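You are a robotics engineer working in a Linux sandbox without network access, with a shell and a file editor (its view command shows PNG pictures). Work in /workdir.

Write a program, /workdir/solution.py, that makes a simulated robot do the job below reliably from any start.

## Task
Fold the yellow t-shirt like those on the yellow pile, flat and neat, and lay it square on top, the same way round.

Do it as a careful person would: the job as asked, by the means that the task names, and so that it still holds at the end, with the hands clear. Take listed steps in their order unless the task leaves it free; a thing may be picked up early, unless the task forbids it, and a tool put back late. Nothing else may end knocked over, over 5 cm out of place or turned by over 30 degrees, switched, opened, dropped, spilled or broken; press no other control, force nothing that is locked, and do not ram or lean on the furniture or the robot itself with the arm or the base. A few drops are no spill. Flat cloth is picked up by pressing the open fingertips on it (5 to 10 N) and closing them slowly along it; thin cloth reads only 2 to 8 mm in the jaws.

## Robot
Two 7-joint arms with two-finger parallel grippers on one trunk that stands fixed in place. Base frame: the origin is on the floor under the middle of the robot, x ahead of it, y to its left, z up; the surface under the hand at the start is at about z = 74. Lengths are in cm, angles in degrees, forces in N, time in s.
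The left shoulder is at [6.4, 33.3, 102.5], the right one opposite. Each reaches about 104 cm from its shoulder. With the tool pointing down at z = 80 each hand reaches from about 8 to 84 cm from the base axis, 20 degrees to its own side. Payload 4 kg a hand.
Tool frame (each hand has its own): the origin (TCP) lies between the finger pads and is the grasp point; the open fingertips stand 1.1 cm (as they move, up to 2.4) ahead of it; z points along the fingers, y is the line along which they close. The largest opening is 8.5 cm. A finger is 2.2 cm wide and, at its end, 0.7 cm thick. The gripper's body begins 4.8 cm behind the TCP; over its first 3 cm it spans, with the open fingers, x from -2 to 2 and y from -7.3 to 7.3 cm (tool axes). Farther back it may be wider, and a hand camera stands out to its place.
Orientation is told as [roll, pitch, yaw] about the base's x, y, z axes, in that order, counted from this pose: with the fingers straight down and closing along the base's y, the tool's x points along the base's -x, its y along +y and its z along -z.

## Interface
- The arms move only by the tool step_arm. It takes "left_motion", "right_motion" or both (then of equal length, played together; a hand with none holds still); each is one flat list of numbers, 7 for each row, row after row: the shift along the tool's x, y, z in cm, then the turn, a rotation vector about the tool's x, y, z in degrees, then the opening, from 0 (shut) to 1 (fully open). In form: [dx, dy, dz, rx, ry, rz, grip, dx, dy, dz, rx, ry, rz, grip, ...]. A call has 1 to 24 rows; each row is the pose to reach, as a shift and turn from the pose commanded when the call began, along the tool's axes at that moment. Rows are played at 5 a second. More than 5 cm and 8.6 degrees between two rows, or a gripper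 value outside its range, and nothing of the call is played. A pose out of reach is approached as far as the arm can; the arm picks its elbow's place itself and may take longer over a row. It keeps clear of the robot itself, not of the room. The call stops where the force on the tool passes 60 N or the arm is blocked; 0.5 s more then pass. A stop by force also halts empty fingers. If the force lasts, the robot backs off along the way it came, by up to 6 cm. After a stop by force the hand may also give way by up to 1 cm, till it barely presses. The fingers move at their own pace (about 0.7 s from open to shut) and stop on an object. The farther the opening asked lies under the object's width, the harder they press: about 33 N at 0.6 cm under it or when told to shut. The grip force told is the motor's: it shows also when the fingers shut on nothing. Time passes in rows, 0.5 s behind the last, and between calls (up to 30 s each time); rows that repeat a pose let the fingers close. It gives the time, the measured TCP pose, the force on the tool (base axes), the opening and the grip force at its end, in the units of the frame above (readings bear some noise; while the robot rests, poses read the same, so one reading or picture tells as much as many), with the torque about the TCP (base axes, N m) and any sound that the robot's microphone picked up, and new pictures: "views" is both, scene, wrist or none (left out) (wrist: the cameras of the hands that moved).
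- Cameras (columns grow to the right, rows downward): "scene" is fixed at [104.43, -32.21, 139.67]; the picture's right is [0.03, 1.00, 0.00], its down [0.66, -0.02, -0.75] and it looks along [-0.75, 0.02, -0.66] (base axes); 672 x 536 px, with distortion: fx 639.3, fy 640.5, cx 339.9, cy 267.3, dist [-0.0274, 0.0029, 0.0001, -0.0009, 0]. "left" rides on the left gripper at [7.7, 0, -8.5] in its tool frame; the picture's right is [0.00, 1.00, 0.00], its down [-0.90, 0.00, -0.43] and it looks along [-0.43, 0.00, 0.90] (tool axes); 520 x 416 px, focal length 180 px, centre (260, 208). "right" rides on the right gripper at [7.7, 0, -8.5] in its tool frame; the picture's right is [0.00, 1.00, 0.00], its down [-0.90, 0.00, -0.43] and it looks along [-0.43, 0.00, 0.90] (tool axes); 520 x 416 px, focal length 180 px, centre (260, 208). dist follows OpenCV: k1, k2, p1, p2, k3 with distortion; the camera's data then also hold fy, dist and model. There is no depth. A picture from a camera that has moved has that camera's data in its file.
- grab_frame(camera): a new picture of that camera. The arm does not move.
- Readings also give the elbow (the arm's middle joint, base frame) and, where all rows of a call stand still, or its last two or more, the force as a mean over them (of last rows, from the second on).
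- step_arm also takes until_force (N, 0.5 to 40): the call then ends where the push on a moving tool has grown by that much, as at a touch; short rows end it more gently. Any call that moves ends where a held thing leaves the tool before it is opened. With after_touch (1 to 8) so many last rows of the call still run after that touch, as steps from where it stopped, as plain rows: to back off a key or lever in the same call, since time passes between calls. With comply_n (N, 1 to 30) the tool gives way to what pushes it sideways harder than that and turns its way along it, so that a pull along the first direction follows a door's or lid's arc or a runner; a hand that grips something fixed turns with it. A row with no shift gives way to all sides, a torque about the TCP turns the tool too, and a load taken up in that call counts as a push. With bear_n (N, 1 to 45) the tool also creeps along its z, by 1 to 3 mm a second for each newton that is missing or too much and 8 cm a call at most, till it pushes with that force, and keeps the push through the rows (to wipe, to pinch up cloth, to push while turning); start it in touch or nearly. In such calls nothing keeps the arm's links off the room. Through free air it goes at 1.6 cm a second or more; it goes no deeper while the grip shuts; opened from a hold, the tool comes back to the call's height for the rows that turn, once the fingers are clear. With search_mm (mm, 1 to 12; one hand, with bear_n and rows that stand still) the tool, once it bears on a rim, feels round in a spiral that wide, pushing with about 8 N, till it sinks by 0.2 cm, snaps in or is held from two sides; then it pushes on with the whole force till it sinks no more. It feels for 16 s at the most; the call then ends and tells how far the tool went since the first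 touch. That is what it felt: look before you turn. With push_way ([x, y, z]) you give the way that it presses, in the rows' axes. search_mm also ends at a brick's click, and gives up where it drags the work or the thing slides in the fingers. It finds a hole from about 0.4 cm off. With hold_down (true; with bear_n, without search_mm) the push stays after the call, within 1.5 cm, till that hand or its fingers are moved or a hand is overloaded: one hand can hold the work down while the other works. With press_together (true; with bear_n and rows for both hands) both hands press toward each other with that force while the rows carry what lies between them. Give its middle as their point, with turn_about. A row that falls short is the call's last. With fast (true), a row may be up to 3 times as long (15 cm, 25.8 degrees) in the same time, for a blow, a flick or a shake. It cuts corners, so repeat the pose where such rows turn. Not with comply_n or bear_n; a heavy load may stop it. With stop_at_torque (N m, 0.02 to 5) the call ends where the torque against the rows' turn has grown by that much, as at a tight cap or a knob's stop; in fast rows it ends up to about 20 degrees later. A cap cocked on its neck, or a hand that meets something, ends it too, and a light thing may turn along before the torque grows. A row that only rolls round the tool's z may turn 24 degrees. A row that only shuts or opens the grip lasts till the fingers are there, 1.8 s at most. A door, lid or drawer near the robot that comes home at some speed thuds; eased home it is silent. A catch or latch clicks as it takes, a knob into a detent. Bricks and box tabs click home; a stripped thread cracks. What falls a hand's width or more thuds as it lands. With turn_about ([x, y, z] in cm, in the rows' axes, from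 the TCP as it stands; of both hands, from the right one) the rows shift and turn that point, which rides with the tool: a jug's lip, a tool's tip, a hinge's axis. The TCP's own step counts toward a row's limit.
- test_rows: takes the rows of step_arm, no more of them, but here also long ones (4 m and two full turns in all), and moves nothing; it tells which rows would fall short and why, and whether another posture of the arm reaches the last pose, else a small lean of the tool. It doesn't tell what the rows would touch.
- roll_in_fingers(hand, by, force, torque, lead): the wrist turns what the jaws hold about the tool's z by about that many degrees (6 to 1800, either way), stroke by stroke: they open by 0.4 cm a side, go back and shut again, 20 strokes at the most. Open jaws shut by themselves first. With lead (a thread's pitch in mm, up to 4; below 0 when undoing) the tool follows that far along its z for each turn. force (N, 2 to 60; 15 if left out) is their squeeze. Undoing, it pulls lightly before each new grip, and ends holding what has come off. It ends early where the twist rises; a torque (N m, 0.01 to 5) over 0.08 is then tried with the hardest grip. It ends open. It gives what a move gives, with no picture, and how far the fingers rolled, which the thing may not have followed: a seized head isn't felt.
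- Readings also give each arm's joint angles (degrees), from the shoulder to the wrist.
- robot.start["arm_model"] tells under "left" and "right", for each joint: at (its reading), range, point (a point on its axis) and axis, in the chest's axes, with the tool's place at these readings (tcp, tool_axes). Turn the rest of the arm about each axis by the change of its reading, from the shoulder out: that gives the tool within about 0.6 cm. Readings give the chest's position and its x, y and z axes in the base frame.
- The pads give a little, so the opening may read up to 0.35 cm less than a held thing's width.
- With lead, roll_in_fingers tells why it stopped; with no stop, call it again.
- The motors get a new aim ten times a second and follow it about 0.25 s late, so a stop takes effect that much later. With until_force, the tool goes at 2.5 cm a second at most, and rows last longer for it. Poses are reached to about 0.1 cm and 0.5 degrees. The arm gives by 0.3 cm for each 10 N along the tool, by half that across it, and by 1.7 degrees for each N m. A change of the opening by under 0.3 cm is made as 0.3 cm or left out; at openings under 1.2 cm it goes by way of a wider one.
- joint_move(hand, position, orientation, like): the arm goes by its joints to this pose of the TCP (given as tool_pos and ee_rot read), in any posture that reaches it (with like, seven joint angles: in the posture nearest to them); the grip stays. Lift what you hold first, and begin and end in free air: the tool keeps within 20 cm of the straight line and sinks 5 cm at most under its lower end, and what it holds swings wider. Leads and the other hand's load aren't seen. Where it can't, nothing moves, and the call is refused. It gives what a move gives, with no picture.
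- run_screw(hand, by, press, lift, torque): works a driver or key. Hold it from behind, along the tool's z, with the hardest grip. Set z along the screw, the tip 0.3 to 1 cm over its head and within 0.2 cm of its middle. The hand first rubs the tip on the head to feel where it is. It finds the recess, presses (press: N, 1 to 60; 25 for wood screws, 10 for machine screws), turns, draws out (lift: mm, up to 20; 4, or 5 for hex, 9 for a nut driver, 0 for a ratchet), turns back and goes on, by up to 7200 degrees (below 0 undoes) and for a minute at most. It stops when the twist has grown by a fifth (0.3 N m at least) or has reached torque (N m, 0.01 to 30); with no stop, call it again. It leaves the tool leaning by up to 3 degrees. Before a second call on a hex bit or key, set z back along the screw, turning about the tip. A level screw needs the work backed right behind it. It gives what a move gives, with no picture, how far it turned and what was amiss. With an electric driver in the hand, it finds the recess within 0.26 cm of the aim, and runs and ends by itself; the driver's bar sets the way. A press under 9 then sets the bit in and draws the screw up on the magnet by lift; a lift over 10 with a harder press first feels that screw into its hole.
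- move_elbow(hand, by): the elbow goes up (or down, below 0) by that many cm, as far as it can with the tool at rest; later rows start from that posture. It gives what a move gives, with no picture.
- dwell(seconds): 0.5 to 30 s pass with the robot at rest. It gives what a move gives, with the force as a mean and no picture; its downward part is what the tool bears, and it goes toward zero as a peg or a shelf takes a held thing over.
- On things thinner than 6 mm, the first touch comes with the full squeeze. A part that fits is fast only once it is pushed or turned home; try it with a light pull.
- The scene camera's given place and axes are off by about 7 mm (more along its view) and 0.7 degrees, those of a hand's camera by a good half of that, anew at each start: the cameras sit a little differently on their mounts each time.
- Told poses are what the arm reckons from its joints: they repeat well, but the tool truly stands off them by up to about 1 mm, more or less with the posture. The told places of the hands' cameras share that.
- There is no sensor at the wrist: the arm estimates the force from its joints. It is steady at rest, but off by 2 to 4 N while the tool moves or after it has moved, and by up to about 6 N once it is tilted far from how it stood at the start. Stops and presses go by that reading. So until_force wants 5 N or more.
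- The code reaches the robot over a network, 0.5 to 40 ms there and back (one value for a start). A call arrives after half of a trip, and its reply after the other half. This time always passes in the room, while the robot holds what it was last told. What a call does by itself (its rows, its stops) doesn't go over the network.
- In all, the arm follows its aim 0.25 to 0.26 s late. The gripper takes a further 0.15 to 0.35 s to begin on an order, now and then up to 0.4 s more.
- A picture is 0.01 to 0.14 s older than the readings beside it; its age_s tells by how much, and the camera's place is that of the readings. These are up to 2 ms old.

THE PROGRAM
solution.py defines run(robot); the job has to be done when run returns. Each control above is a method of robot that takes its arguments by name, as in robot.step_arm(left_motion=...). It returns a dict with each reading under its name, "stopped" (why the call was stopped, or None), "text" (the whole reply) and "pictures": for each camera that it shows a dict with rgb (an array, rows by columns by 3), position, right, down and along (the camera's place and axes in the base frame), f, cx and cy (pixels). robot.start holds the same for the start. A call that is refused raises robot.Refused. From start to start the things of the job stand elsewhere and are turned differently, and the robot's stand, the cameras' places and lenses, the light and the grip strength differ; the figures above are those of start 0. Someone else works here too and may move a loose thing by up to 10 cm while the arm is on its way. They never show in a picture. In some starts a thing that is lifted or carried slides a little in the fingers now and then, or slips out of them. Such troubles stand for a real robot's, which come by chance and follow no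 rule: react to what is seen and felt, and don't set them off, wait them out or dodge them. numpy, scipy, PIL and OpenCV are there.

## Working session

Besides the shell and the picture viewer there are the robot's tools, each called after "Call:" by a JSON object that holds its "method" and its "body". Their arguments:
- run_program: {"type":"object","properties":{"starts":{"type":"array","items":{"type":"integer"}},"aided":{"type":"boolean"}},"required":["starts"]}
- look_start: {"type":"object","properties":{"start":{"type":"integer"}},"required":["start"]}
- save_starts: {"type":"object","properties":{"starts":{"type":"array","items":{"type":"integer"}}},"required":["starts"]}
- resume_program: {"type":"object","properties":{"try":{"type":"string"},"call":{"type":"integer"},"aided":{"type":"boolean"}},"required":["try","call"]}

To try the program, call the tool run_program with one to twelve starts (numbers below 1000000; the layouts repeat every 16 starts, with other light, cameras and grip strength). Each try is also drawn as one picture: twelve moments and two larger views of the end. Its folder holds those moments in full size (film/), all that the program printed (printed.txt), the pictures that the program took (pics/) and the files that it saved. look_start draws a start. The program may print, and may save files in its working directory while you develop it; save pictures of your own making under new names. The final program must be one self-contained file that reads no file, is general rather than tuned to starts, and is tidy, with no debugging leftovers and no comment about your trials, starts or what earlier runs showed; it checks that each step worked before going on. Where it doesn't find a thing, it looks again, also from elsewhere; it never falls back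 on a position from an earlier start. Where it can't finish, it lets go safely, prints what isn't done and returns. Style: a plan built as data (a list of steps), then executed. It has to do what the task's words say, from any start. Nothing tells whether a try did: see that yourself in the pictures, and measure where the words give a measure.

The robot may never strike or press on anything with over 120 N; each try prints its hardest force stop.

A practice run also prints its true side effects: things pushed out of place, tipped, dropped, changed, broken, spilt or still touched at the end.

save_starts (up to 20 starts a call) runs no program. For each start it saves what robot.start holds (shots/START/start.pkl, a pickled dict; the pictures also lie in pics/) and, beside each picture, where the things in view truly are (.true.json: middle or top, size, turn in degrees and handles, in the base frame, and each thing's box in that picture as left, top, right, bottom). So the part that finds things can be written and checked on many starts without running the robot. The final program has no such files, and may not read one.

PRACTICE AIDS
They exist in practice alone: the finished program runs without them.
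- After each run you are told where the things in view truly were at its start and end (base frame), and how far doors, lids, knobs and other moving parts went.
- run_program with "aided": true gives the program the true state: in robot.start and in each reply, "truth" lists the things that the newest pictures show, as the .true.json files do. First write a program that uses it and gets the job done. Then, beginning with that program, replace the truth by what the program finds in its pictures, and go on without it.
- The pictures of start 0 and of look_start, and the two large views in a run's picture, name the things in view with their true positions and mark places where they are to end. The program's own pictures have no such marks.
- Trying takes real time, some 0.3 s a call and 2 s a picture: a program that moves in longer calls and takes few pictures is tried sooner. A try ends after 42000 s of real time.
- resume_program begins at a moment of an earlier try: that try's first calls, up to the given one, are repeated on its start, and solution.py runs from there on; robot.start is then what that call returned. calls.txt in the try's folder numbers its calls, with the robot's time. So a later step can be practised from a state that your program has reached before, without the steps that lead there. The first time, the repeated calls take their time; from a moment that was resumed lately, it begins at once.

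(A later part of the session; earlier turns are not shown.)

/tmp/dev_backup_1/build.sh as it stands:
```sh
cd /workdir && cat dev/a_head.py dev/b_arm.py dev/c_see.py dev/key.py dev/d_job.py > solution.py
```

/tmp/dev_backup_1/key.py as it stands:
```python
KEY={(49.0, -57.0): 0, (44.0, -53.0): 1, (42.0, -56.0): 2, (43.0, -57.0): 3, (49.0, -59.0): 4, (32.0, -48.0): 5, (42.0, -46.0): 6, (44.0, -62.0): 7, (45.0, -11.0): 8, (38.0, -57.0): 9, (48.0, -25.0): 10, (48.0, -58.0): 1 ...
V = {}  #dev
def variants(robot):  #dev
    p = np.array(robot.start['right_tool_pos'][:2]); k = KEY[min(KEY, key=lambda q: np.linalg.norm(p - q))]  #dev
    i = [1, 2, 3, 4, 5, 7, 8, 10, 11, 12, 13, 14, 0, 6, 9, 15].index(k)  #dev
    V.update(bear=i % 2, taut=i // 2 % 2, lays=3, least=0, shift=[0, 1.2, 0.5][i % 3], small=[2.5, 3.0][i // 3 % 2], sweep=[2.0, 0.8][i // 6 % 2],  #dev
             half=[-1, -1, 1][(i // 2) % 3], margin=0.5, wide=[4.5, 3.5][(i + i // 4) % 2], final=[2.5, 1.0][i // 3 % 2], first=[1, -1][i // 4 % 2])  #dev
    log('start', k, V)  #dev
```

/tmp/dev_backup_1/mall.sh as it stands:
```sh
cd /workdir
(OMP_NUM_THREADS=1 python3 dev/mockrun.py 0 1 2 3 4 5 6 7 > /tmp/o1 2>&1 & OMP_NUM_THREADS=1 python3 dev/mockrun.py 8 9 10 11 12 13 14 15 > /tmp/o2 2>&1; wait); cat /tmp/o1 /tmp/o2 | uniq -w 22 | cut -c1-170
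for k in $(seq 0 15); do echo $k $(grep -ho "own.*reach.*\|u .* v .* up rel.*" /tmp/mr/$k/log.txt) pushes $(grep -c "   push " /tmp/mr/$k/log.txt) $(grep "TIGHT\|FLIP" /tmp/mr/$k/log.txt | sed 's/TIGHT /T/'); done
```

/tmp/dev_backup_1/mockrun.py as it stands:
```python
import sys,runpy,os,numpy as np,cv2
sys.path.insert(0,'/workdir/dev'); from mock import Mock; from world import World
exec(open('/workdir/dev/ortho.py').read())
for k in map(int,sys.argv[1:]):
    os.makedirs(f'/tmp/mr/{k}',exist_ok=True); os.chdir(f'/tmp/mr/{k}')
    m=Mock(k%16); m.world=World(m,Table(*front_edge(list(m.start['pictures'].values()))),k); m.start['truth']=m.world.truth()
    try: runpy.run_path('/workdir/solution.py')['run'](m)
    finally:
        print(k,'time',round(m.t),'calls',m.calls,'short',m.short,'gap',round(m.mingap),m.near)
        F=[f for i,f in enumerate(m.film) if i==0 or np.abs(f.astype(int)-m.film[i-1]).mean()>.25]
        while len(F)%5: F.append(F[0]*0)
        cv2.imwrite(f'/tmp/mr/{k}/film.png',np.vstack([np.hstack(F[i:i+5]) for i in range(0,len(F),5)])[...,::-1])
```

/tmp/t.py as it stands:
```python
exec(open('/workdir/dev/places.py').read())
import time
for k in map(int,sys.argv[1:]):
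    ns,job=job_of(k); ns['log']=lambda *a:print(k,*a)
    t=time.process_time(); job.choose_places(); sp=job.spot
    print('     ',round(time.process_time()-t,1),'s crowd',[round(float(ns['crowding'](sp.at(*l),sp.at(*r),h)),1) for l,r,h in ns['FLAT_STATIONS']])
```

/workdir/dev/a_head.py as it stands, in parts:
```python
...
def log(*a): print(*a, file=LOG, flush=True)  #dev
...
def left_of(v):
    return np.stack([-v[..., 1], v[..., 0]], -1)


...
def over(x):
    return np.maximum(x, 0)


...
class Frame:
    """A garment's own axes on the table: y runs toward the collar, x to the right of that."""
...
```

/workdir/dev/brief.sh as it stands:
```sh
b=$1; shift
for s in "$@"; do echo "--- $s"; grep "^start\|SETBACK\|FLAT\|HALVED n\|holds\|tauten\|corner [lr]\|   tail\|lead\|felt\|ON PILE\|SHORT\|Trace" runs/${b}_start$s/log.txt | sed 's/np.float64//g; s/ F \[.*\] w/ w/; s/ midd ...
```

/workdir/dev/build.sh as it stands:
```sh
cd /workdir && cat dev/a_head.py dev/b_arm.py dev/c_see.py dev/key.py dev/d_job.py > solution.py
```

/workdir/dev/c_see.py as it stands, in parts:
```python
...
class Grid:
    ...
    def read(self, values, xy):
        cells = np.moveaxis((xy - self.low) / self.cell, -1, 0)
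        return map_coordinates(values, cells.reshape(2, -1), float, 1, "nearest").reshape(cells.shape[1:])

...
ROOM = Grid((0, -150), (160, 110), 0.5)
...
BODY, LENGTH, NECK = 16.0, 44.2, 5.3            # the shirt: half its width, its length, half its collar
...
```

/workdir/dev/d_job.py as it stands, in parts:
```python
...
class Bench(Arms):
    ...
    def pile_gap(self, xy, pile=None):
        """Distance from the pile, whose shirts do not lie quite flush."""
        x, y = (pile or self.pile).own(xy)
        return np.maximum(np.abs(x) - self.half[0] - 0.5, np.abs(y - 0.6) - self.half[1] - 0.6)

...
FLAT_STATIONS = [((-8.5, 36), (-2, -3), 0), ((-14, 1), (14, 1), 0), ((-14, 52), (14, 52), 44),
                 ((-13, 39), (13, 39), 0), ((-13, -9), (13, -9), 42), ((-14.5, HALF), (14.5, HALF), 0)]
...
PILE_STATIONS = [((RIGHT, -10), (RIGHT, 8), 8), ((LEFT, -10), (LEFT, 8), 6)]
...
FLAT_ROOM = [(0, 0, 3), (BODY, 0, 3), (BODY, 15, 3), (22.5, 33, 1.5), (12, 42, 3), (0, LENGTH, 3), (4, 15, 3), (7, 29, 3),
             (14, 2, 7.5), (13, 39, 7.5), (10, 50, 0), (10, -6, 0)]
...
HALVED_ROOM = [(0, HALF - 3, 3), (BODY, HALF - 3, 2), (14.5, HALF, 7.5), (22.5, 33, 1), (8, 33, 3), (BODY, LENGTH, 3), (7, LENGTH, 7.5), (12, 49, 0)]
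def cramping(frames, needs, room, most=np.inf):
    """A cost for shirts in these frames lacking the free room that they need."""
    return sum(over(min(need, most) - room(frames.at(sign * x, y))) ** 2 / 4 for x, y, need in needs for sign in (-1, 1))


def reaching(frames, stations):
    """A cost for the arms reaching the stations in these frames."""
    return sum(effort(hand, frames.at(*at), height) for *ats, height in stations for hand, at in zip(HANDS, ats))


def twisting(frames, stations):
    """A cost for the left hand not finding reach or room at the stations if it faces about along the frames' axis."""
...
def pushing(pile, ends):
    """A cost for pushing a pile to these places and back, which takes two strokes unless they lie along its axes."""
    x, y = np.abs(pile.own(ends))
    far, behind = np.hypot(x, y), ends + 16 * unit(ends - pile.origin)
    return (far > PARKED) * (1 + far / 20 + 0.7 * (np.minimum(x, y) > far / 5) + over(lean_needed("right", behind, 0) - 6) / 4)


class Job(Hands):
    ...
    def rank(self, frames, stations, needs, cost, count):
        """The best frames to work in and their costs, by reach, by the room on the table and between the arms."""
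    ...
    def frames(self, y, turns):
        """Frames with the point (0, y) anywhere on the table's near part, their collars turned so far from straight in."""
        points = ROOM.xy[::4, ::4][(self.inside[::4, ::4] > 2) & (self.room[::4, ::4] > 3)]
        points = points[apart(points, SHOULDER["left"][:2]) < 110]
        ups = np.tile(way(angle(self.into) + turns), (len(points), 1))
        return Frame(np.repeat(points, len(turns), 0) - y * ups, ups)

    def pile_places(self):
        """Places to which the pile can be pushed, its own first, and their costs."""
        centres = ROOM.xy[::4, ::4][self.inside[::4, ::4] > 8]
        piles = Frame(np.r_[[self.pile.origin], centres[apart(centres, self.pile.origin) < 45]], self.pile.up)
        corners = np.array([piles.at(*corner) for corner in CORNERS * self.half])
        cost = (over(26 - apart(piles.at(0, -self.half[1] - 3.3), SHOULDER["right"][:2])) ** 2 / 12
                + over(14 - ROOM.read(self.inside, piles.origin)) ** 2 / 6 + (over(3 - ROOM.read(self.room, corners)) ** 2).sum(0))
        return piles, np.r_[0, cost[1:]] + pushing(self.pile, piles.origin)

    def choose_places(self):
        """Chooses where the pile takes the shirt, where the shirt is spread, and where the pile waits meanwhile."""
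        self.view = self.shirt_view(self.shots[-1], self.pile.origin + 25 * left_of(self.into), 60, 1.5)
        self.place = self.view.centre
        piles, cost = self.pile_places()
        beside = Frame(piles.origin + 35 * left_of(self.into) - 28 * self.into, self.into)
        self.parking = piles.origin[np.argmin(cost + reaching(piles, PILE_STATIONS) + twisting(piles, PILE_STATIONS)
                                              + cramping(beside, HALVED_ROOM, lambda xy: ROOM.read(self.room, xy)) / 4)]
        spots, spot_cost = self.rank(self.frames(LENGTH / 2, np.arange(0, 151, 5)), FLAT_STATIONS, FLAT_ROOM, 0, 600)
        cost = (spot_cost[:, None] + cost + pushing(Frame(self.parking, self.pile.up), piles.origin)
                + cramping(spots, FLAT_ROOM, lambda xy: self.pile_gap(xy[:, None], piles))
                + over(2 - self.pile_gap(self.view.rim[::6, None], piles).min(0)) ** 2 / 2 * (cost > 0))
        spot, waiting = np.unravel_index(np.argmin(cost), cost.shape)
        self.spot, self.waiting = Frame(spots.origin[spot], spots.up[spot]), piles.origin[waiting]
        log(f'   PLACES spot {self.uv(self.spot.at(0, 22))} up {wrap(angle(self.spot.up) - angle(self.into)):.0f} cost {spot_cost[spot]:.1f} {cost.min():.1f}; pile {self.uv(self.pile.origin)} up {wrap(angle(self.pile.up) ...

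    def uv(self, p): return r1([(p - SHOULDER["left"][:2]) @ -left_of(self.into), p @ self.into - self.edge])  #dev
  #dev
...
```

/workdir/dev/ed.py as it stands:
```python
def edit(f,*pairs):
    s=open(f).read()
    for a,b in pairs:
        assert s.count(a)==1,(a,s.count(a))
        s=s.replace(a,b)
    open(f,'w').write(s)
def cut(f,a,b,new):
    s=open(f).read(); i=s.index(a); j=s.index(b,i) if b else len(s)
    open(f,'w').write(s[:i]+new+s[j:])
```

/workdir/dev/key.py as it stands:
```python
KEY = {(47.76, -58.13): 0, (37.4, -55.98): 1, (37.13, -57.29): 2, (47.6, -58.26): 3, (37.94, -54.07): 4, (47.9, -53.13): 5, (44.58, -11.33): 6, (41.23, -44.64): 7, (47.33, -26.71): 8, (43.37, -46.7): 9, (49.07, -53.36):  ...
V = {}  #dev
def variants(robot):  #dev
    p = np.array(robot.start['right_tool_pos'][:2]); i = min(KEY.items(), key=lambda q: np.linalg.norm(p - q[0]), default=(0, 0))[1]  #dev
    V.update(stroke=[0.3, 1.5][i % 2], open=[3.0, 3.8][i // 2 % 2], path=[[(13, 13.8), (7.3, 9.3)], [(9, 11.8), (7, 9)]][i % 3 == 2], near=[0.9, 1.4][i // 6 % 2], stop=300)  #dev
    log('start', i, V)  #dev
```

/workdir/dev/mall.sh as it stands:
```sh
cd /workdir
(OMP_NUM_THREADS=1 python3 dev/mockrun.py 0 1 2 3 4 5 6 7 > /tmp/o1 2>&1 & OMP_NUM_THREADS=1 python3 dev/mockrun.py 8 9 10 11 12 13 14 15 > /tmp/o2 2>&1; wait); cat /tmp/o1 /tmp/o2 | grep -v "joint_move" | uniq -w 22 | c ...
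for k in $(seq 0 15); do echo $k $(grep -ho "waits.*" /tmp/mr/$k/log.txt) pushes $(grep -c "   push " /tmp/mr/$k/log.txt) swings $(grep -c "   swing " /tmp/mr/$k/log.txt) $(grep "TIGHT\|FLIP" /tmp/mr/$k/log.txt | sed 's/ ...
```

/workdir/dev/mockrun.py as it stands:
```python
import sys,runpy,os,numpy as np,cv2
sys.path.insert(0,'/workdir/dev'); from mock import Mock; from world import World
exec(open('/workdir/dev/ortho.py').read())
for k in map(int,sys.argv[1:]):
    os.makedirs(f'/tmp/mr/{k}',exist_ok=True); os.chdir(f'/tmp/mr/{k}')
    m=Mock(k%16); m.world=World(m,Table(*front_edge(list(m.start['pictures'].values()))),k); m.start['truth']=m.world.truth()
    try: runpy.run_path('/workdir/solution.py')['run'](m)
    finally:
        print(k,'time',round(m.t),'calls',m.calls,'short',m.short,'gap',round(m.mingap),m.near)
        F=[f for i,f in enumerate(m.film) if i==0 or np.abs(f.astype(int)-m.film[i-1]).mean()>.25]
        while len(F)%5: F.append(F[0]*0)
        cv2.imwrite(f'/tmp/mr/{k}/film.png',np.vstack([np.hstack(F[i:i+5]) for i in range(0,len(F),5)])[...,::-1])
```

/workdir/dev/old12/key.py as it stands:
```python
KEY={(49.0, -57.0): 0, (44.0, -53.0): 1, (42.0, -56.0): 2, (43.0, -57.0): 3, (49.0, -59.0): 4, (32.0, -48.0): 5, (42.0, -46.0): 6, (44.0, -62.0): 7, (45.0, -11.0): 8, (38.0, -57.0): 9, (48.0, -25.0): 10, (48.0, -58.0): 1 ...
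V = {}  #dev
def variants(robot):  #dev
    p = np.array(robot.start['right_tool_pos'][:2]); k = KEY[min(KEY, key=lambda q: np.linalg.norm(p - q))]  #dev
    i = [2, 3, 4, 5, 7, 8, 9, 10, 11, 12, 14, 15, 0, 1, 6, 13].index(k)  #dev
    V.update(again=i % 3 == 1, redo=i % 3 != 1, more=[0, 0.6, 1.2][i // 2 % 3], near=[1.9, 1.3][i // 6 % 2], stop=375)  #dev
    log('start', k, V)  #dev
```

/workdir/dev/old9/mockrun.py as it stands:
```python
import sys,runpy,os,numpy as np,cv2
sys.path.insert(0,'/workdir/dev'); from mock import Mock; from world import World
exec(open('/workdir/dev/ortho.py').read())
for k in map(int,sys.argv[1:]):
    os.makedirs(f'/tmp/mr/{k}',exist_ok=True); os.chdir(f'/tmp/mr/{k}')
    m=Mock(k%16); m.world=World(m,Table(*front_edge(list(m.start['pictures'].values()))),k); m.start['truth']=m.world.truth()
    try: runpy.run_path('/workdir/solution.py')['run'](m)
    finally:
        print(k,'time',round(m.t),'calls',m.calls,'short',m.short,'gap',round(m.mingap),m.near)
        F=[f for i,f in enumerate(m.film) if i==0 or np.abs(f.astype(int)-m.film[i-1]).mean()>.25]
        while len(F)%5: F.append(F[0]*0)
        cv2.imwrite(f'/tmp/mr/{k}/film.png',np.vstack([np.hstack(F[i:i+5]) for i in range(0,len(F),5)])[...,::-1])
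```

```bash
cd /workdir; python3 - <<'E'
exec(open('dev/ed.py').read())
edit('dev/d_job.py',
('''        return piles, np.r_[0, cost[1:]] + pushing(self.pile, piles.origin)
''','''        return piles, np.r_[0, cost[1:]]
'''))
cut('dev/d_job.py','''        piles, cost = self.pile_places()
''','''        log(f'   PLACES''','''        piles, cost = self.pile_places()
        trips = pushing(Frame(piles.origin[:, None], piles.up), piles.origin)
        beside = Frame(piles.origin + 35 * left_of(self.into) - 28 * self.into, self.into)
        onward = (trips + trips[0]) / 2 + (cost + reaching(piles, PILE_STATIONS) + twisting(piles, PILE_STATIONS)
                                           + cramping(beside, HALVED_ROOM, lambda xy: ROOM.read(self.room, xy)) / 4)
        spots, spot_cost = self.rank(self.frames(LENGTH / 2, np.arange(0, 151, 5)), FLAT_STATIONS, FLAT_ROOM, 0, 600)
        cost = (spot_cost[:, None] + cost + trips[0] + onward.min(1)
                + cramping(spots, FLAT_ROOM, lambda xy: self.pile_gap(xy[:, None], piles))
                + over(2 - self.pile_gap(self.view.rim[::6, None], piles).min(0)) ** 2 / 2 * (trips[0] > 0))
        spot, waiting = np.unravel_index(np.argmin(cost), cost.shape)
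        self.spot = Frame(spots.origin[spot], spots.up[spot])
        self.waiting, self.parking = piles.origin[[waiting, np.argmin(onward[waiting])]]
''')
E
sed -n '/def choose_places/,/def uv/p' dev/d_job.py
bash dev/build.sh;(OMP_NUM_THREADS=1 python3 /tmp/t.py 0 1 2 3 4 5 6 7 > /tmp/o1 2>&1 & OMP_NUM_THREADS=1 python3 /tmp/t.py 8 9 10 11 12 13 14 15 > /tmp/o2 2>&1; wait); cat /tmp/o1 /tmp/o2
```

```text
    def choose_places(self):
        """Chooses where the pile takes the shirt, where the shirt is spread, and where the pile waits meanwhile."""
        self.view = self.shirt_view(self.shots[-1], self.pile.origin + 25 * left_of(self.into), 60, 1.5)
        self.place = self.view.centre
        piles, cost = self.pile_places()
        trips = pushing(Frame(piles.origin[:, None], piles.up), piles.origin)
        beside = Frame(piles.origin + 35 * left_of(self.into) - 28 * self.into, self.into)
        onward = (trips + trips[0]) / 2 + (cost + reaching(piles, PILE_STATIONS) + twisting(piles, PILE_STATIONS)
                                           + cramping(beside, HALVED_ROOM, lambda xy: ROOM.read(self.room, xy)) / 4)
        spots, spot_cost = self.rank(self.frames(LENGTH / 2, np.arange(0, 151, 5)), FLAT_STATIONS, FLAT_ROOM, 0, 600)
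        cost = (spot_cost[:, None] + cost + trips[0] + onward.min(1)
                + cramping(spots, FLAT_ROOM, lambda xy: self.pile_gap(xy[:, None], piles))
                + over(2 - self.pile_gap(self.view.rim[::6, None], piles).min(0)) ** 2 / 2 * (trips[0] > 0))
        spot, waiting = np.unravel_index(np.argmin(cost), cost.shape)
        self.spot = Frame(spots.origin[spot], spots.up[spot])
        self.waiting, self.parking = piles.origin[[waiting, np.argmin(onward[waiting])]]
        log(f'   PLACES spot {self.uv(self.spot.at(0, 22))} up {wrap(angle(self.spot.up) - angle(self.into)):.0f} cost {spot_cost[spot]:.1f} {cost.min():.1f}; pile {self.uv(self.pile.origin)} up {wrap(angle(self.pile.up) - angle(self.into)):.0f} waits {self.uv(self.waiting)} parks {self.uv(self.parking)} own {r1(self.pile.own(self.parking))}')  #dev

    def uv(self, p): return r1([(p - SHOULDER["left"][:2]) @ -left_of(self.into), p @ self.into - self.edge])  #dev
0    PLACES spot [-0.4, 23.0] up 80 cost 1.3 2.4; pile [36.9, 20.1] up -18 waits [36.9, 20.1] parks [37.7, 18.8] own [1.1, -0.9]
      0.8 s crowd [0.0, 0.0, 0.0, 0.0, 0.7, 0.0]
1    PLACES spot [6.1, 22.7] up 80 cost 1.1 4.4; pile [49.6, 30.7] up -10 waits [48.5, 30.9] parks [31.4, 14.1] own [-15.0, -19.7]
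      0.7 s crowd [0.0, 0.0, 0.0, 0.0, 1.4, 0.0]
2    PLACES spot [7.5, 26.0] up 85 cost 1.4 3.9; pile [47.6, 27.1] up -33 waits [47.0, 25.6] parks [38.4, 14.4] own [-0.6, -15.6]
      0.8 s crowd [0.0, 0.0, 0.0, 0.0, 1.2, 0.0]
3    PLACES spot [3.2, 22.7] up 80 cost 1.2 4.7; pile [43.3, 35.3] up -6 waits [43.3, 35.3] parks [31.4, 14.0] own [-9.5, -22.5]
      0.9 s crowd [0.0, 0.0, 0.0, 0.0, 1.1, 0.0]
4    PLACES spot [5.8, 22.8] up 80 cost 1.7 8.4; pile [51.8, 34.9] up 8 waits [52.3, 33.1] parks [26.9, 24.4] own [-26.1, -7.1]
      0.8 s crowd [0.0, 0.0, 0.0, 0.0, 1.4, 0.0]
5    PLACES spot [5.8, 26.0] up 85 cost 1.9 15.9; pile [45.8, 23.9] up 27 waits [45.3, 23.5] parks [28.5, 12.1] own [-20.9, -2.6]
      0.8 s crowd [0.0, 0.0, 0.0, 0.0, 1.2, 0.0]
6    PLACES spot [-3.0, 24.7] up 90 cost 1.8 6.1; pile [35.4, 29.2] up 10 waits [36.6, 29.6] parks [23.8, 25.6] own [-12.1, -1.5]
      0.8 s crowd [0.0, 0.0, 0.0, 0.0, 0.7, 0.0]
7    PLACES spot [3.3, 23.2] up 85 cost 1.8 5.4; pile [49.2, 23.8] up -18 waits [48.4, 22.9] parks [34.2, 14.5] own [-11.5, -13.4]
      0.7 s crowd [0.0, 0.0, 0.0, 0.0, 0.8, 0.0]
8    PLACES spot [33.7, 24.8] up 0 cost 13.0 16.7; pile [55.5, 19.9] up -1 waits [65.7, 18.6] parks [43.6, 14.8] own [-11.7, -5.4]
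      0.8 s crowd [0.6, 0.0, 0.0, 0.0, 0.0, 0.0]
9    PLACES spot [5.8, 22.6] up 80 cost 1.7 7.6; pile [57.3, 34.6] up 1 waits [56.5, 34.4] parks [28.4, 14.3] own [-29.4, -19.6]
      0.7 s crowd [0.0, 0.0, 0.0, 0.0, 1.4, 0.0]
10    PLACES spot [50.6, 25.6] up 65 cost 3.3 7.4; pile [81.2, 18.3] up -15 waits [88.6, 16.0] parks [58.5, 19.7] own [-22.3, -4.3]
      0.7 s crowd [0.0, 0.4, 0.0, 1.1, 1.6, 0.7]
11    PLACES spot [5.3, 23.4] up 80 cost 1.0 3.3; pile [46.3, 28.9] up -29 waits [46.2, 27.6] parks [34.9, 13.5] own [-2.5, -19.0]
      0.8 s crowd [0.0, 0.0, 0.0, 0.0, 1.2, 0.0]
12    PLACES spot [4.7, 22.8] up 85 cost 1.6 5.2; pile [43.9, 30.8] up -6 waits [43.9, 30.8] parks [30.0, 14.1] own [-12.2, -18.0]
      0.9 s crowd [0.0, 0.0, 0.0, 0.0, 1.0, 0.0]
13    PLACES spot [3.8, 22.3] up 80 cost 0.9 4.8; pile [44.8, 34.1] up 4 waits [43.3, 33.7] parks [25.0, 15.3] own [-21.1, -17.4]
      0.9 s crowd [0.0, 0.0, 0.0, 0.0, 1.2, 0.0]
14    PLACES spot [6.7, 24.5] up 85 cost 2.0 19.3; pile [60.2, 22.9] up 28 waits [58.9, 23.0] parks [30.6, 11.7] own [-31.4, 4.2]
      0.8 s crowd [0.0, 0.0, 0.0, 0.0, 1.4, 0.0]
15    PLACES spot [4.6, 22.1] up 80 cost 1.0 5.5; pile [20.0, 34.6] up -32 waits [41.3, 16.1] parks [39.9, 17.5] own [25.9, -4.1]
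      1.0 s crowd [0.0, 0.0, 0.0, 0.0, 1.0, 0.0]
```

```bash
cd /workdir; sed -i 's/corner \[lr\]/   corner/' dev/brief.sh; bash dev/mall.sh
```

```text
The shirt lies folded on the pile.
0 time 186 calls 150 short 0 gap 16 {}
The shirt lies folded on the pile.
1 time 259 calls 187 short 0 gap 18 {}
The shirt lies folded on the pile.
2 time 226 calls 171 short 0 gap 17 {}
The shirt lies folded on the pile.
3 time 257 calls 187 short 0 gap 19 {}
The shirt lies folded on the pile.
4 time 260 calls 184 short 0 gap 16 {}
The shirt lies folded on the pile.
5 time 229 calls 170 short 0 gap 16 {}
The shirt lies folded on the pile.
6 time 222 calls 168 short 0 gap 17 {}
The shirt lies folded on the pile.
7 time 256 calls 186 short 0 gap 18 {}
The shirt lies folded on the pile.
8 time 272 calls 188 short 0 gap 14 {}
The shirt lies folded on the pile.
9 time 275 calls 189 short 0 gap 17 {}
The shirt lies folded on the pile.
10 time 260 calls 179 short 0 gap 15 {}
The shirt lies folded on the pile.
11 time 248 calls 184 short 0 gap 18 {}
The shirt lies folded on the pile.
12 time 282 calls 200 short 0 gap 17 {}
The shirt lies folded on the pile.
13 time 287 calls 200 short 0 gap 16 {}
The shirt lies folded on the pile.
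14 time 237 calls 170 short 0 gap 16 {}
The shirt lies folded on the pile.
15 time 258 calls 186 short 0 gap 16 {}
0 waits [36.9, 20.1] parks [37.7, 18.8] own [1.1, -0.9] pushes 0 swings 0
1 waits [48.5, 30.9] parks [31.4, 14.1] own [-15.0, -19.7] pushes 4 swings 1
2 waits [47.0, 25.6] parks [38.4, 14.4] own [-0.6, -15.6] pushes 2 swings 2
3 waits [43.3, 35.3] parks [31.4, 14.0] own [-9.5, -22.5] pushes 4 swings 1
4 waits [52.3, 33.1] parks [26.9, 24.4] own [-26.1, -7.1] pushes 2 swings 1
5 waits [45.3, 23.5] parks [28.5, 12.1] own [-20.9, -2.6] pushes 2 swings 0
6 waits [36.6, 29.6] parks [23.8, 25.6] own [-12.1, -1.5] pushes 2 swings 0
7 waits [48.4, 22.9] parks [34.2, 14.5] own [-11.5, -13.4] pushes 4 swings 0
8 waits [65.7, 18.6] parks [43.6, 14.8] own [-11.7, -5.4] pushes 4 swings 2
9 waits [56.5, 34.4] parks [28.4, 14.3] own [-29.4, -19.6] pushes 4 swings 1
10 waits [88.6, 16.0] parks [58.5, 19.7] own [-22.3, -4.3] pushes 3 swings 1
11 waits [46.2, 27.6] parks [34.9, 13.5] own [-2.5, -19.0] pushes 2 swings 2
12 waits [43.9, 30.8] parks [30.0, 14.1] own [-12.2, -18.0] pushes 4 swings 1
13 waits [43.3, 33.7] parks [25.0, 15.3] own [-21.1, -17.4] pushes 4 swings 1
14 waits [58.9, 23.0] parks [30.6, 11.7] own [-31.4, 4.2] pushes 2 swings 0
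15 waits [41.3, 16.1] parks [39.9, 17.5] own [25.9, -4.1] pushes 2 swings 2
```

```bash
cd /workdir; sed -i 's/stop=300/stop=320/' dev/key.py; bash dev/build.sh; python3 -c "import ast;ast.parse(open('solution.py').read())"; mkdir -p dev/old13; cp dev/{a_head,b_arm,c_see,key,d_job}.py dev/old13/
```

```text
(no output)
```

Call:
{"method": "run_program", "body": {"starts": [48,49,50,51,53,54,56,57,58,61,62,63], "aided": true}}

```text
start 48: the program ran to its end; ended at 370 s after 191 calls; force stops 0; side effects: none; picture: runs/014_start48/film.png
truly, at the start (base frame, cm): yellow t-shirt middle [66.6, -37.1, 76.6], its own corners (two of the hem, then the upper outer ends) [[67.6, -38.7, 74.1], [68.5, -32.0, 74.1], [69.0, -27.9, 74.5], [67.3, -47.0, 74.1]], the middle of its top edge [73.7, -28.0, 74.1], 24% lying open; folded yellow t-shirt middle [43.2, -55.8, 79.2], turned -153.0 degrees; folded yellow t-shirt middle [43.3, -56.9, 77.1], turned -152.0 degrees; folded yellow t-shirt middle [43.6, -56.0, 75.0], turned -155.0 degrees
truly, at the end (base frame, cm): yellow t-shirt middle [41.7, -54.7, 81.8], its own corners (two of the hem, then the upper outer ends) [[48.9, -49.6, 80.6], [47.5, -63.9, 80.9], [45.0, -53.6, 81.3], [46.6, -53.8, 81.3]], the middle of its top edge [46.7, -64.8, 82.4], 25% lying open; folded yellow t-shirt middle [43.2, -55.9, 79.2], turned -153.0 degrees; folded yellow t-shirt middle [43.3, -56.9, 77.1], turned -152.0 degrees; folded yellow t-shirt middle [43.6, -56.0, 75.0], turned -155.0 degrees

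start 49: the program ran to its end; ended at 390 s after 207 calls; force stops 0; side effects: wj pile was pushed out of place; picture: runs/014_start49/film.png
truly, at the start (base frame, cm): yellow t-shirt middle [66.6, -35.8, 76.6], its own corners (two of the hem, then the upper outer ends) [[67.6, -37.4, 74.1], [68.5, -30.8, 74.1], [69.1, -26.6, 74.5], [67.1, -45.7, 74.1]], the middle of its top edge [73.8, -26.8, 74.1], 24% lying open; folded yellow t-shirt middle [42.7, -72.1, 79.2], turned -145.0 degrees; folded yellow t-shirt middle [42.7, -73.5, 77.1], turned -144.0 degrees; folded yellow t-shirt middle [42.7, -72.6, 75.0], turned -146.0 degrees
truly, at the end (base frame, cm): yellow t-shirt middle [40.9, -46.8, 81.9], its own corners (two of the hem, then the upper outer ends) [[47.0, -40.6, 80.5], [48.5, -51.9, 80.5], [41.6, -47.8, 80.3], [46.3, -44.5, 80.5]], the middle of its top edge [48.3, -56.1, 80.9], 26% lying open; folded yellow t-shirt middle [43.3, -48.2, 79.2], turned -141.0 degrees; folded yellow t-shirt middle [43.6, -49.2, 77.1], turned -140.0 degrees
Could not pick up the shirt: stopped in row 6 (right hand): the held thing left the tool; the commanded pose is now the measured one.

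start 50: the program ran to its end; ended at 349 s after 182 calls; force stops 0; side effects: none; picture: runs/014_start50/film.png
truly, at the start (base frame, cm): yellow t-shirt middle [59.9, -32.5, 76.6], its own corners (two of the hem, then the upper outer ends) [[61.1, -34.0, 74.1], [61.3, -27.3, 74.1], [61.4, -23.1, 74.5], [61.4, -42.3, 74.1]], the middle of its top edge [66.1, -22.9, 74.1], 24% lying open; folded yellow t-shirt middle [42.4, -68.7, 79.2], turned -168.0 degrees; folded yellow t-shirt middle [42.5, -69.3, 77.1], turned -167.0 degrees; folded yellow t-shirt middle [42.9, -68.6, 75.0], turned -170.0 degrees
truly, at the end (base frame, cm): yellow t-shirt middle [41.8, -68.1, 81.6], its own corners (two of the hem, then the upper outer ends) [[48.7, -77.1, 80.9], [45.1, -78.0, 81.1], [43.2, -67.0, 80.3], [47.6, -65.0, 80.3]], the middle of its top edge [45.3, -77.3, 81.9], 29% lying open; folded yellow t-shirt middle [43.0, -68.5, 79.2], turned -161.0 degrees
The shirt lies folded on the pile.

start 51: the program ran to its end; ended at 375 s after 192 calls; force stops 0; side effects: wj pile was pushed out of place; picture: runs/014_start51/film.png
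truly, at the start (base frame, cm): yellow t-shirt middle [63.3, -42.4, 76.6], its own corners (two of the hem, then the upper outer ends) [[64.6, -43.8, 74.1], [64.2, -37.1, 74.1], [63.9, -32.9, 74.5], [65.8, -52.0, 74.1]], the middle of its top edge [68.6, -32.2, 74.1], 24% lying open; folded yellow t-shirt middle [50.3, -70.9, 79.2], turned -141.0 degrees; folded yellow t-shirt middle [50.5, -72.1, 77.1], turned -140.0 degrees; folded yellow t-shirt middle [50.3, -71.4, 75.0], turned -143.0 degrees
truly, at the end (base frame, cm): yellow t-shirt middle [41.6, -47.5, 81.6], its own corners (two of the hem, then the upper outer ends) [[48.5, -50.9, 80.4], [47.1, -54.9, 81.4], [45.9, -46.7, 80.3], [44.9, -45.8, 81.3]], the middle of its top edge [49.3, -55.1, 80.8], 27% lying open; folded yellow t-shirt middle [43.0, -48.1, 79.2], turned -139.0 degrees; folded yellow t-shirt middle [43.5, -49.1, 77.1], turned -138.0 degrees; folded yellow t-shirt middle [43.6, -49.4, 75.0], turned -140.0 degrees

start 53: the program ran to its end; ended at 341 s after 156 calls; force stops 0; side effects: none; picture: runs/014_start53/film.png
truly, at the start (base frame, cm): yellow t-shirt middle [60.1, -48.2, 76.6], its own corners (two of the hem, then the upper outer ends) [[60.2, -50.1, 74.1], [64.3, -44.9, 74.1], [66.9, -41.6, 74.5], [55.5, -57.0, 74.1]], the middle of its top edge [70.9, -44.1, 74.1], 24% lying open; folded yellow t-shirt middle [41.3, -68.4, 79.2], turned -108.0 degrees; folded yellow t-shirt middle [41.8, -69.2, 77.1], turned -107.0 degrees; folded yellow t-shirt middle [41.4, -68.5, 75.0], turned -109.0 degrees
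truly, at the end (base frame, cm): yellow t-shirt middle [72.2, -39.2, 74.7], its own corners (two of the hem, then the upper outer ends) [[49.0, -46.7, 74.6], [66.2, -63.4, 74.4], [86.1, -43.3, 74.1], [75.9, -25.2, 75.7]], the middle of its top edge [83.6, -24.3, 74.2], 80% lying open
Could not open the shirt out: stopped in row 4 (left hand): the held thing left the tool; the commanded pose is now the measured one.
Could not see how the shirt lies: the shirt does not lie open and face up.
Could not spread the shirt: cut.

start 54: the program ran to its end; ended at 321 s after 170 calls; force stops 0; side effects: none; picture: runs/014_start54/film.png
truly, at the start (base frame, cm): yellow t-shirt middle [64.0, -38.3, 76.6], its own corners (two of the hem, then the upper outer ends) [[64.7, -40.1, 74.1], [66.7, -33.7, 74.1], [67.8, -29.6, 74.5], [63.0, -48.2, 74.1]], the middle of its top edge [72.5, -30.5, 74.1], 24% lying open; folded yellow t-shirt middle [51.9, -60.5, 79.2], turned -124.0 degrees; folded yellow t-shirt middle [53.1, -61.0, 77.1], turned -123.0 degrees; folded yellow t-shirt middle [52.9, -60.2, 75.0], turned -126.0 degrees
truly, at the end (base frame, cm): yellow t-shirt middle [51.0, -57.8, 81.6], its own corners (two of the hem, then the upper outer ends) [[57.6, -50.7, 80.5], [59.5, -66.0, 80.4], [52.8, -55.0, 80.3], [56.4, -51.4, 80.7]], the middle of its top edge [60.4, -63.6, 82.6], 26% lying open; folded yellow t-shirt middle [52.4, -59.4, 79.2], turned -125.0 degrees; folded yellow t-shirt middle [53.6, -59.7, 77.1], turned -124.0 degrees; folded yellow t-shirt middle [53.3, -59.1, 75.0], turned -126.0 degrees
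The shirt lies folded on the pile.

start 56: the program ran to its end; ended at 334 s after 177 calls; force stops 0; side effects: none; picture: runs/014_start56/film.png
truly, at the start (base frame, cm): yellow t-shirt middle [64.9, 20.4, 76.6], its own corners (two of the hem, then the upper outer ends) [[66.7, 19.7, 74.1], [63.6, 25.6, 74.1], [61.7, 29.4, 74.5], [71.0, 12.6, 74.1]], the middle of its top edge [65.6, 31.9, 74.1], 24% lying open; folded yellow t-shirt middle [70.5, -21.8, 79.2], turned -91.0 degrees; folded yellow t-shirt middle [71.6, -22.0, 77.1], turned -90.0 degrees; folded yellow t-shirt middle [70.9, -21.7, 75.0], turned -93.0 degrees
truly, at the end (base frame, cm): yellow t-shirt middle [66.3, -21.5, 81.8], its own corners (two of the hem, then the upper outer ends) [[76.2, -21.6, 80.5], [75.1, -25.3, 80.4], [68.2, -23.8, 80.3], [69.7, -17.3, 80.3]], the middle of its top edge [76.7, -22.9, 82.0], 25% lying open; folded yellow t-shirt middle [69.4, -22.3, 79.2], turned -100.0 degrees; folded yellow t-shirt middle [69.9, -22.1, 77.1], turned -100.0 degrees; folded yellow t-shirt middle [69.3, -21.8, 75.0], turned -100.0 degrees
The shirt lies folded on the pile.

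start 57: the program ran to its end; ended at 358 s after 177 calls; force stops 0; side effects: wj pile was pushed out of place; picture: runs/014_start57/film.png
truly, at the start (base frame, cm): yellow t-shirt middle [66.3, -44.6, 76.6], its own corners (two of the hem, then the upper outer ends) [[66.5, -46.5, 74.1], [70.2, -41.0, 74.1], [72.6, -37.5, 74.5], [62.4, -53.7, 74.1]], the middle of its top edge [76.7, -39.8, 74.1], 24% lying open
truly, at the end (base frame, cm): yellow t-shirt middle [46.9, -55.8, 81.4], its own corners (two of the hem, then the upper outer ends) [[55.1, -64.2, 80.6], [53.4, -63.8, 80.4], [49.3, -52.2, 80.3], [52.2, -55.6, 80.3]], the middle of its top edge [54.9, -62.2, 81.4], 26% lying open; folded yellow t-shirt middle [47.1, -55.7, 79.2], turned -132.0 degrees; folded yellow t-shirt middle [48.1, -56.3, 77.1], turned -130.0 degrees; folded yellow t-shirt middle [48.2, -56.2, 75.0], turned -133.0 degrees

start 58: the program ran to its end; ended at 346 s after 178 calls; force stops 0; side effects: none; picture: runs/014_start58/film.png
truly, at the start (base frame, cm): yellow t-shirt middle [63.4, -6.5, 76.6], its own corners (two of the hem, then the upper outer ends) [[65.2, -7.0, 74.1], [61.5, -1.5, 74.1], [59.1, 2.0, 74.5], [70.4, -13.5, 74.1]], the middle of its top edge [62.7, 5.0, 74.1], 24% lying open; folded yellow t-shirt middle [67.7, -48.5, 79.2], turned -105.0 degrees; folded yellow t-shirt middle [68.5, -49.4, 77.1], turned -104.0 degrees; folded yellow t-shirt middle [68.0, -48.6, 75.0], turned -106.0 degrees
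truly, at the end (base frame, cm): yellow t-shirt middle [65.7, -47.0, 81.6], its own corners (two of the hem, then the upper outer ends) [[74.1, -50.5, 80.7], [73.7, -54.0, 81.4], [68.0, -44.1, 80.3], [71.6, -44.0, 80.3]], the middle of its top edge [73.7, -53.7, 82.5], 26% lying open; folded yellow t-shirt middle [65.4, -47.4, 79.2], turned -126.0 degrees; folded yellow t-shirt middle [65.8, -47.5, 77.1], turned -125.0 degrees; folded yellow t-shirt middle [65.4, -46.7, 75.0], turned -125.0 degrees; returns tray middle [74.0, 47.0, 77.5], turned -86.0 degrees
The shirt lies folded on the pile.

start 61: the program ran to its end; ended at 369 s after 191 calls; force stops 0; side effects: none; picture: runs/014_start61/film.png
truly, at the start (base frame, cm): yellow t-shirt middle [64.3, -40.3, 76.6], its own corners (two of the hem, then the upper outer ends) [[64.3, -42.2, 74.1], [68.4, -36.9, 74.1], [70.9, -33.5, 74.5], [59.9, -49.2, 74.1]], the middle of its top edge [74.9, -36.0, 74.1], 24% lying open; folded yellow t-shirt middle [46.8, -70.9, 79.2], turned -131.0 degrees; folded yellow t-shirt middle [47.9, -71.6, 77.1], turned -130.0 degrees; folded yellow t-shirt middle [47.6, -70.9, 75.0], turned -132.0 degrees
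truly, at the end (base frame, cm): yellow t-shirt middle [45.6, -70.2, 81.7], its own corners (two of the hem, then the upper outer ends) [[50.1, -65.6, 80.4], [53.4, -78.9, 80.4], [48.3, -68.2, 80.9], [49.9, -67.2, 80.9]], the middle of its top edge [54.3, -77.0, 81.3], 25% lying open; folded yellow t-shirt middle [47.0, -70.6, 79.2], turned -128.0 degrees; folded yellow t-shirt middle [48.1, -70.8, 77.1], turned -127.0 degrees; folded yellow t-shirt middle [48.4, -70.1, 75.0], turned -127.0 degrees
The shirt lies folded on the pile.

start 62: the program ran to its end; ended at 321 s after 152 calls; force stops 0; side effects: wj pile was pushed out of place; picture: runs/014_start62/film.png
truly, at the start (base frame, cm): yellow t-shirt middle [58.0, -49.2, 76.6], its own corners (two of the hem, then the upper outer ends) [[58.2, -51.1, 74.1], [62.0, -45.6, 74.1], [64.3, -42.1, 74.5], [54.2, -58.3, 74.1]], the middle of its top edge [68.4, -44.3, 74.1], 24% lying open; folded yellow t-shirt middle [32.3, -78.6, 79.2], turned -107.0 degrees; folded yellow t-shirt middle [32.9, -79.3, 77.1], turned -105.0 degrees; folded yellow t-shirt middle [32.5, -78.7, 75.0], turned -108.0 degrees
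truly, at the end (base frame, cm): yellow t-shirt middle [71.3, -37.7, 74.5], its own corners (two of the hem, then the upper outer ends) [[45.7, -41.0, 74.3], [63.1, -62.8, 74.5], [89.0, -46.9, 74.1], [65.5, -17.9, 74.1]], the middle of its top edge [86.8, -26.5, 74.2], 90% lying open; folded yellow t-shirt middle [42.2, -53.2, 79.2], turned -96.0 degrees
Could not take the halved shirt: the halves did not lie neatly on each other.
Could not check the halved shirt: the halves did not lie neatly on each other.
Could not spread the shirt: cut.

start 63: the program ran to its end; ended at 341 s after 152 calls; force stops 0; side effects: wj pile was pushed out of place; picture: runs/014_start63/film.png
truly, at the start (base frame, cm): yellow t-shirt middle [75.0, -18.7, 76.6], its own corners (two of the hem, then the upper outer ends) [[76.3, -20.1, 74.1], [76.0, -13.4, 74.1], [75.8, -9.2, 74.5], [77.3, -28.3, 74.1]], the middle of its top edge [80.5, -8.6, 74.1], 24% lying open; folded yellow t-shirt middle [65.9, -53.1, 79.2], turned -166.0 degrees; folded yellow t-shirt middle [66.0, -53.7, 77.1], turned -165.0 degrees; folded yellow t-shirt middle [66.4, -53.0, 75.0], turned -168.0 degrees
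truly, at the end (base frame, cm): yellow t-shirt middle [69.7, -33.7, 74.6], its own corners (two of the hem, then the upper outer ends) [[44.7, -34.9, 74.2], [60.1, -57.9, 74.6], [86.8, -42.6, 74.1], [64.6, -16.7, 74.1]], the middle of its top edge [85.4, -22.3, 74.2], 87% lying open
Could not spread the shirt: the shirt does not lie open and face up.
Could not spread the shirt: the shirt does not lie open and face up.
Could not spread the shirt: the shirt does not come to lie flat.
```

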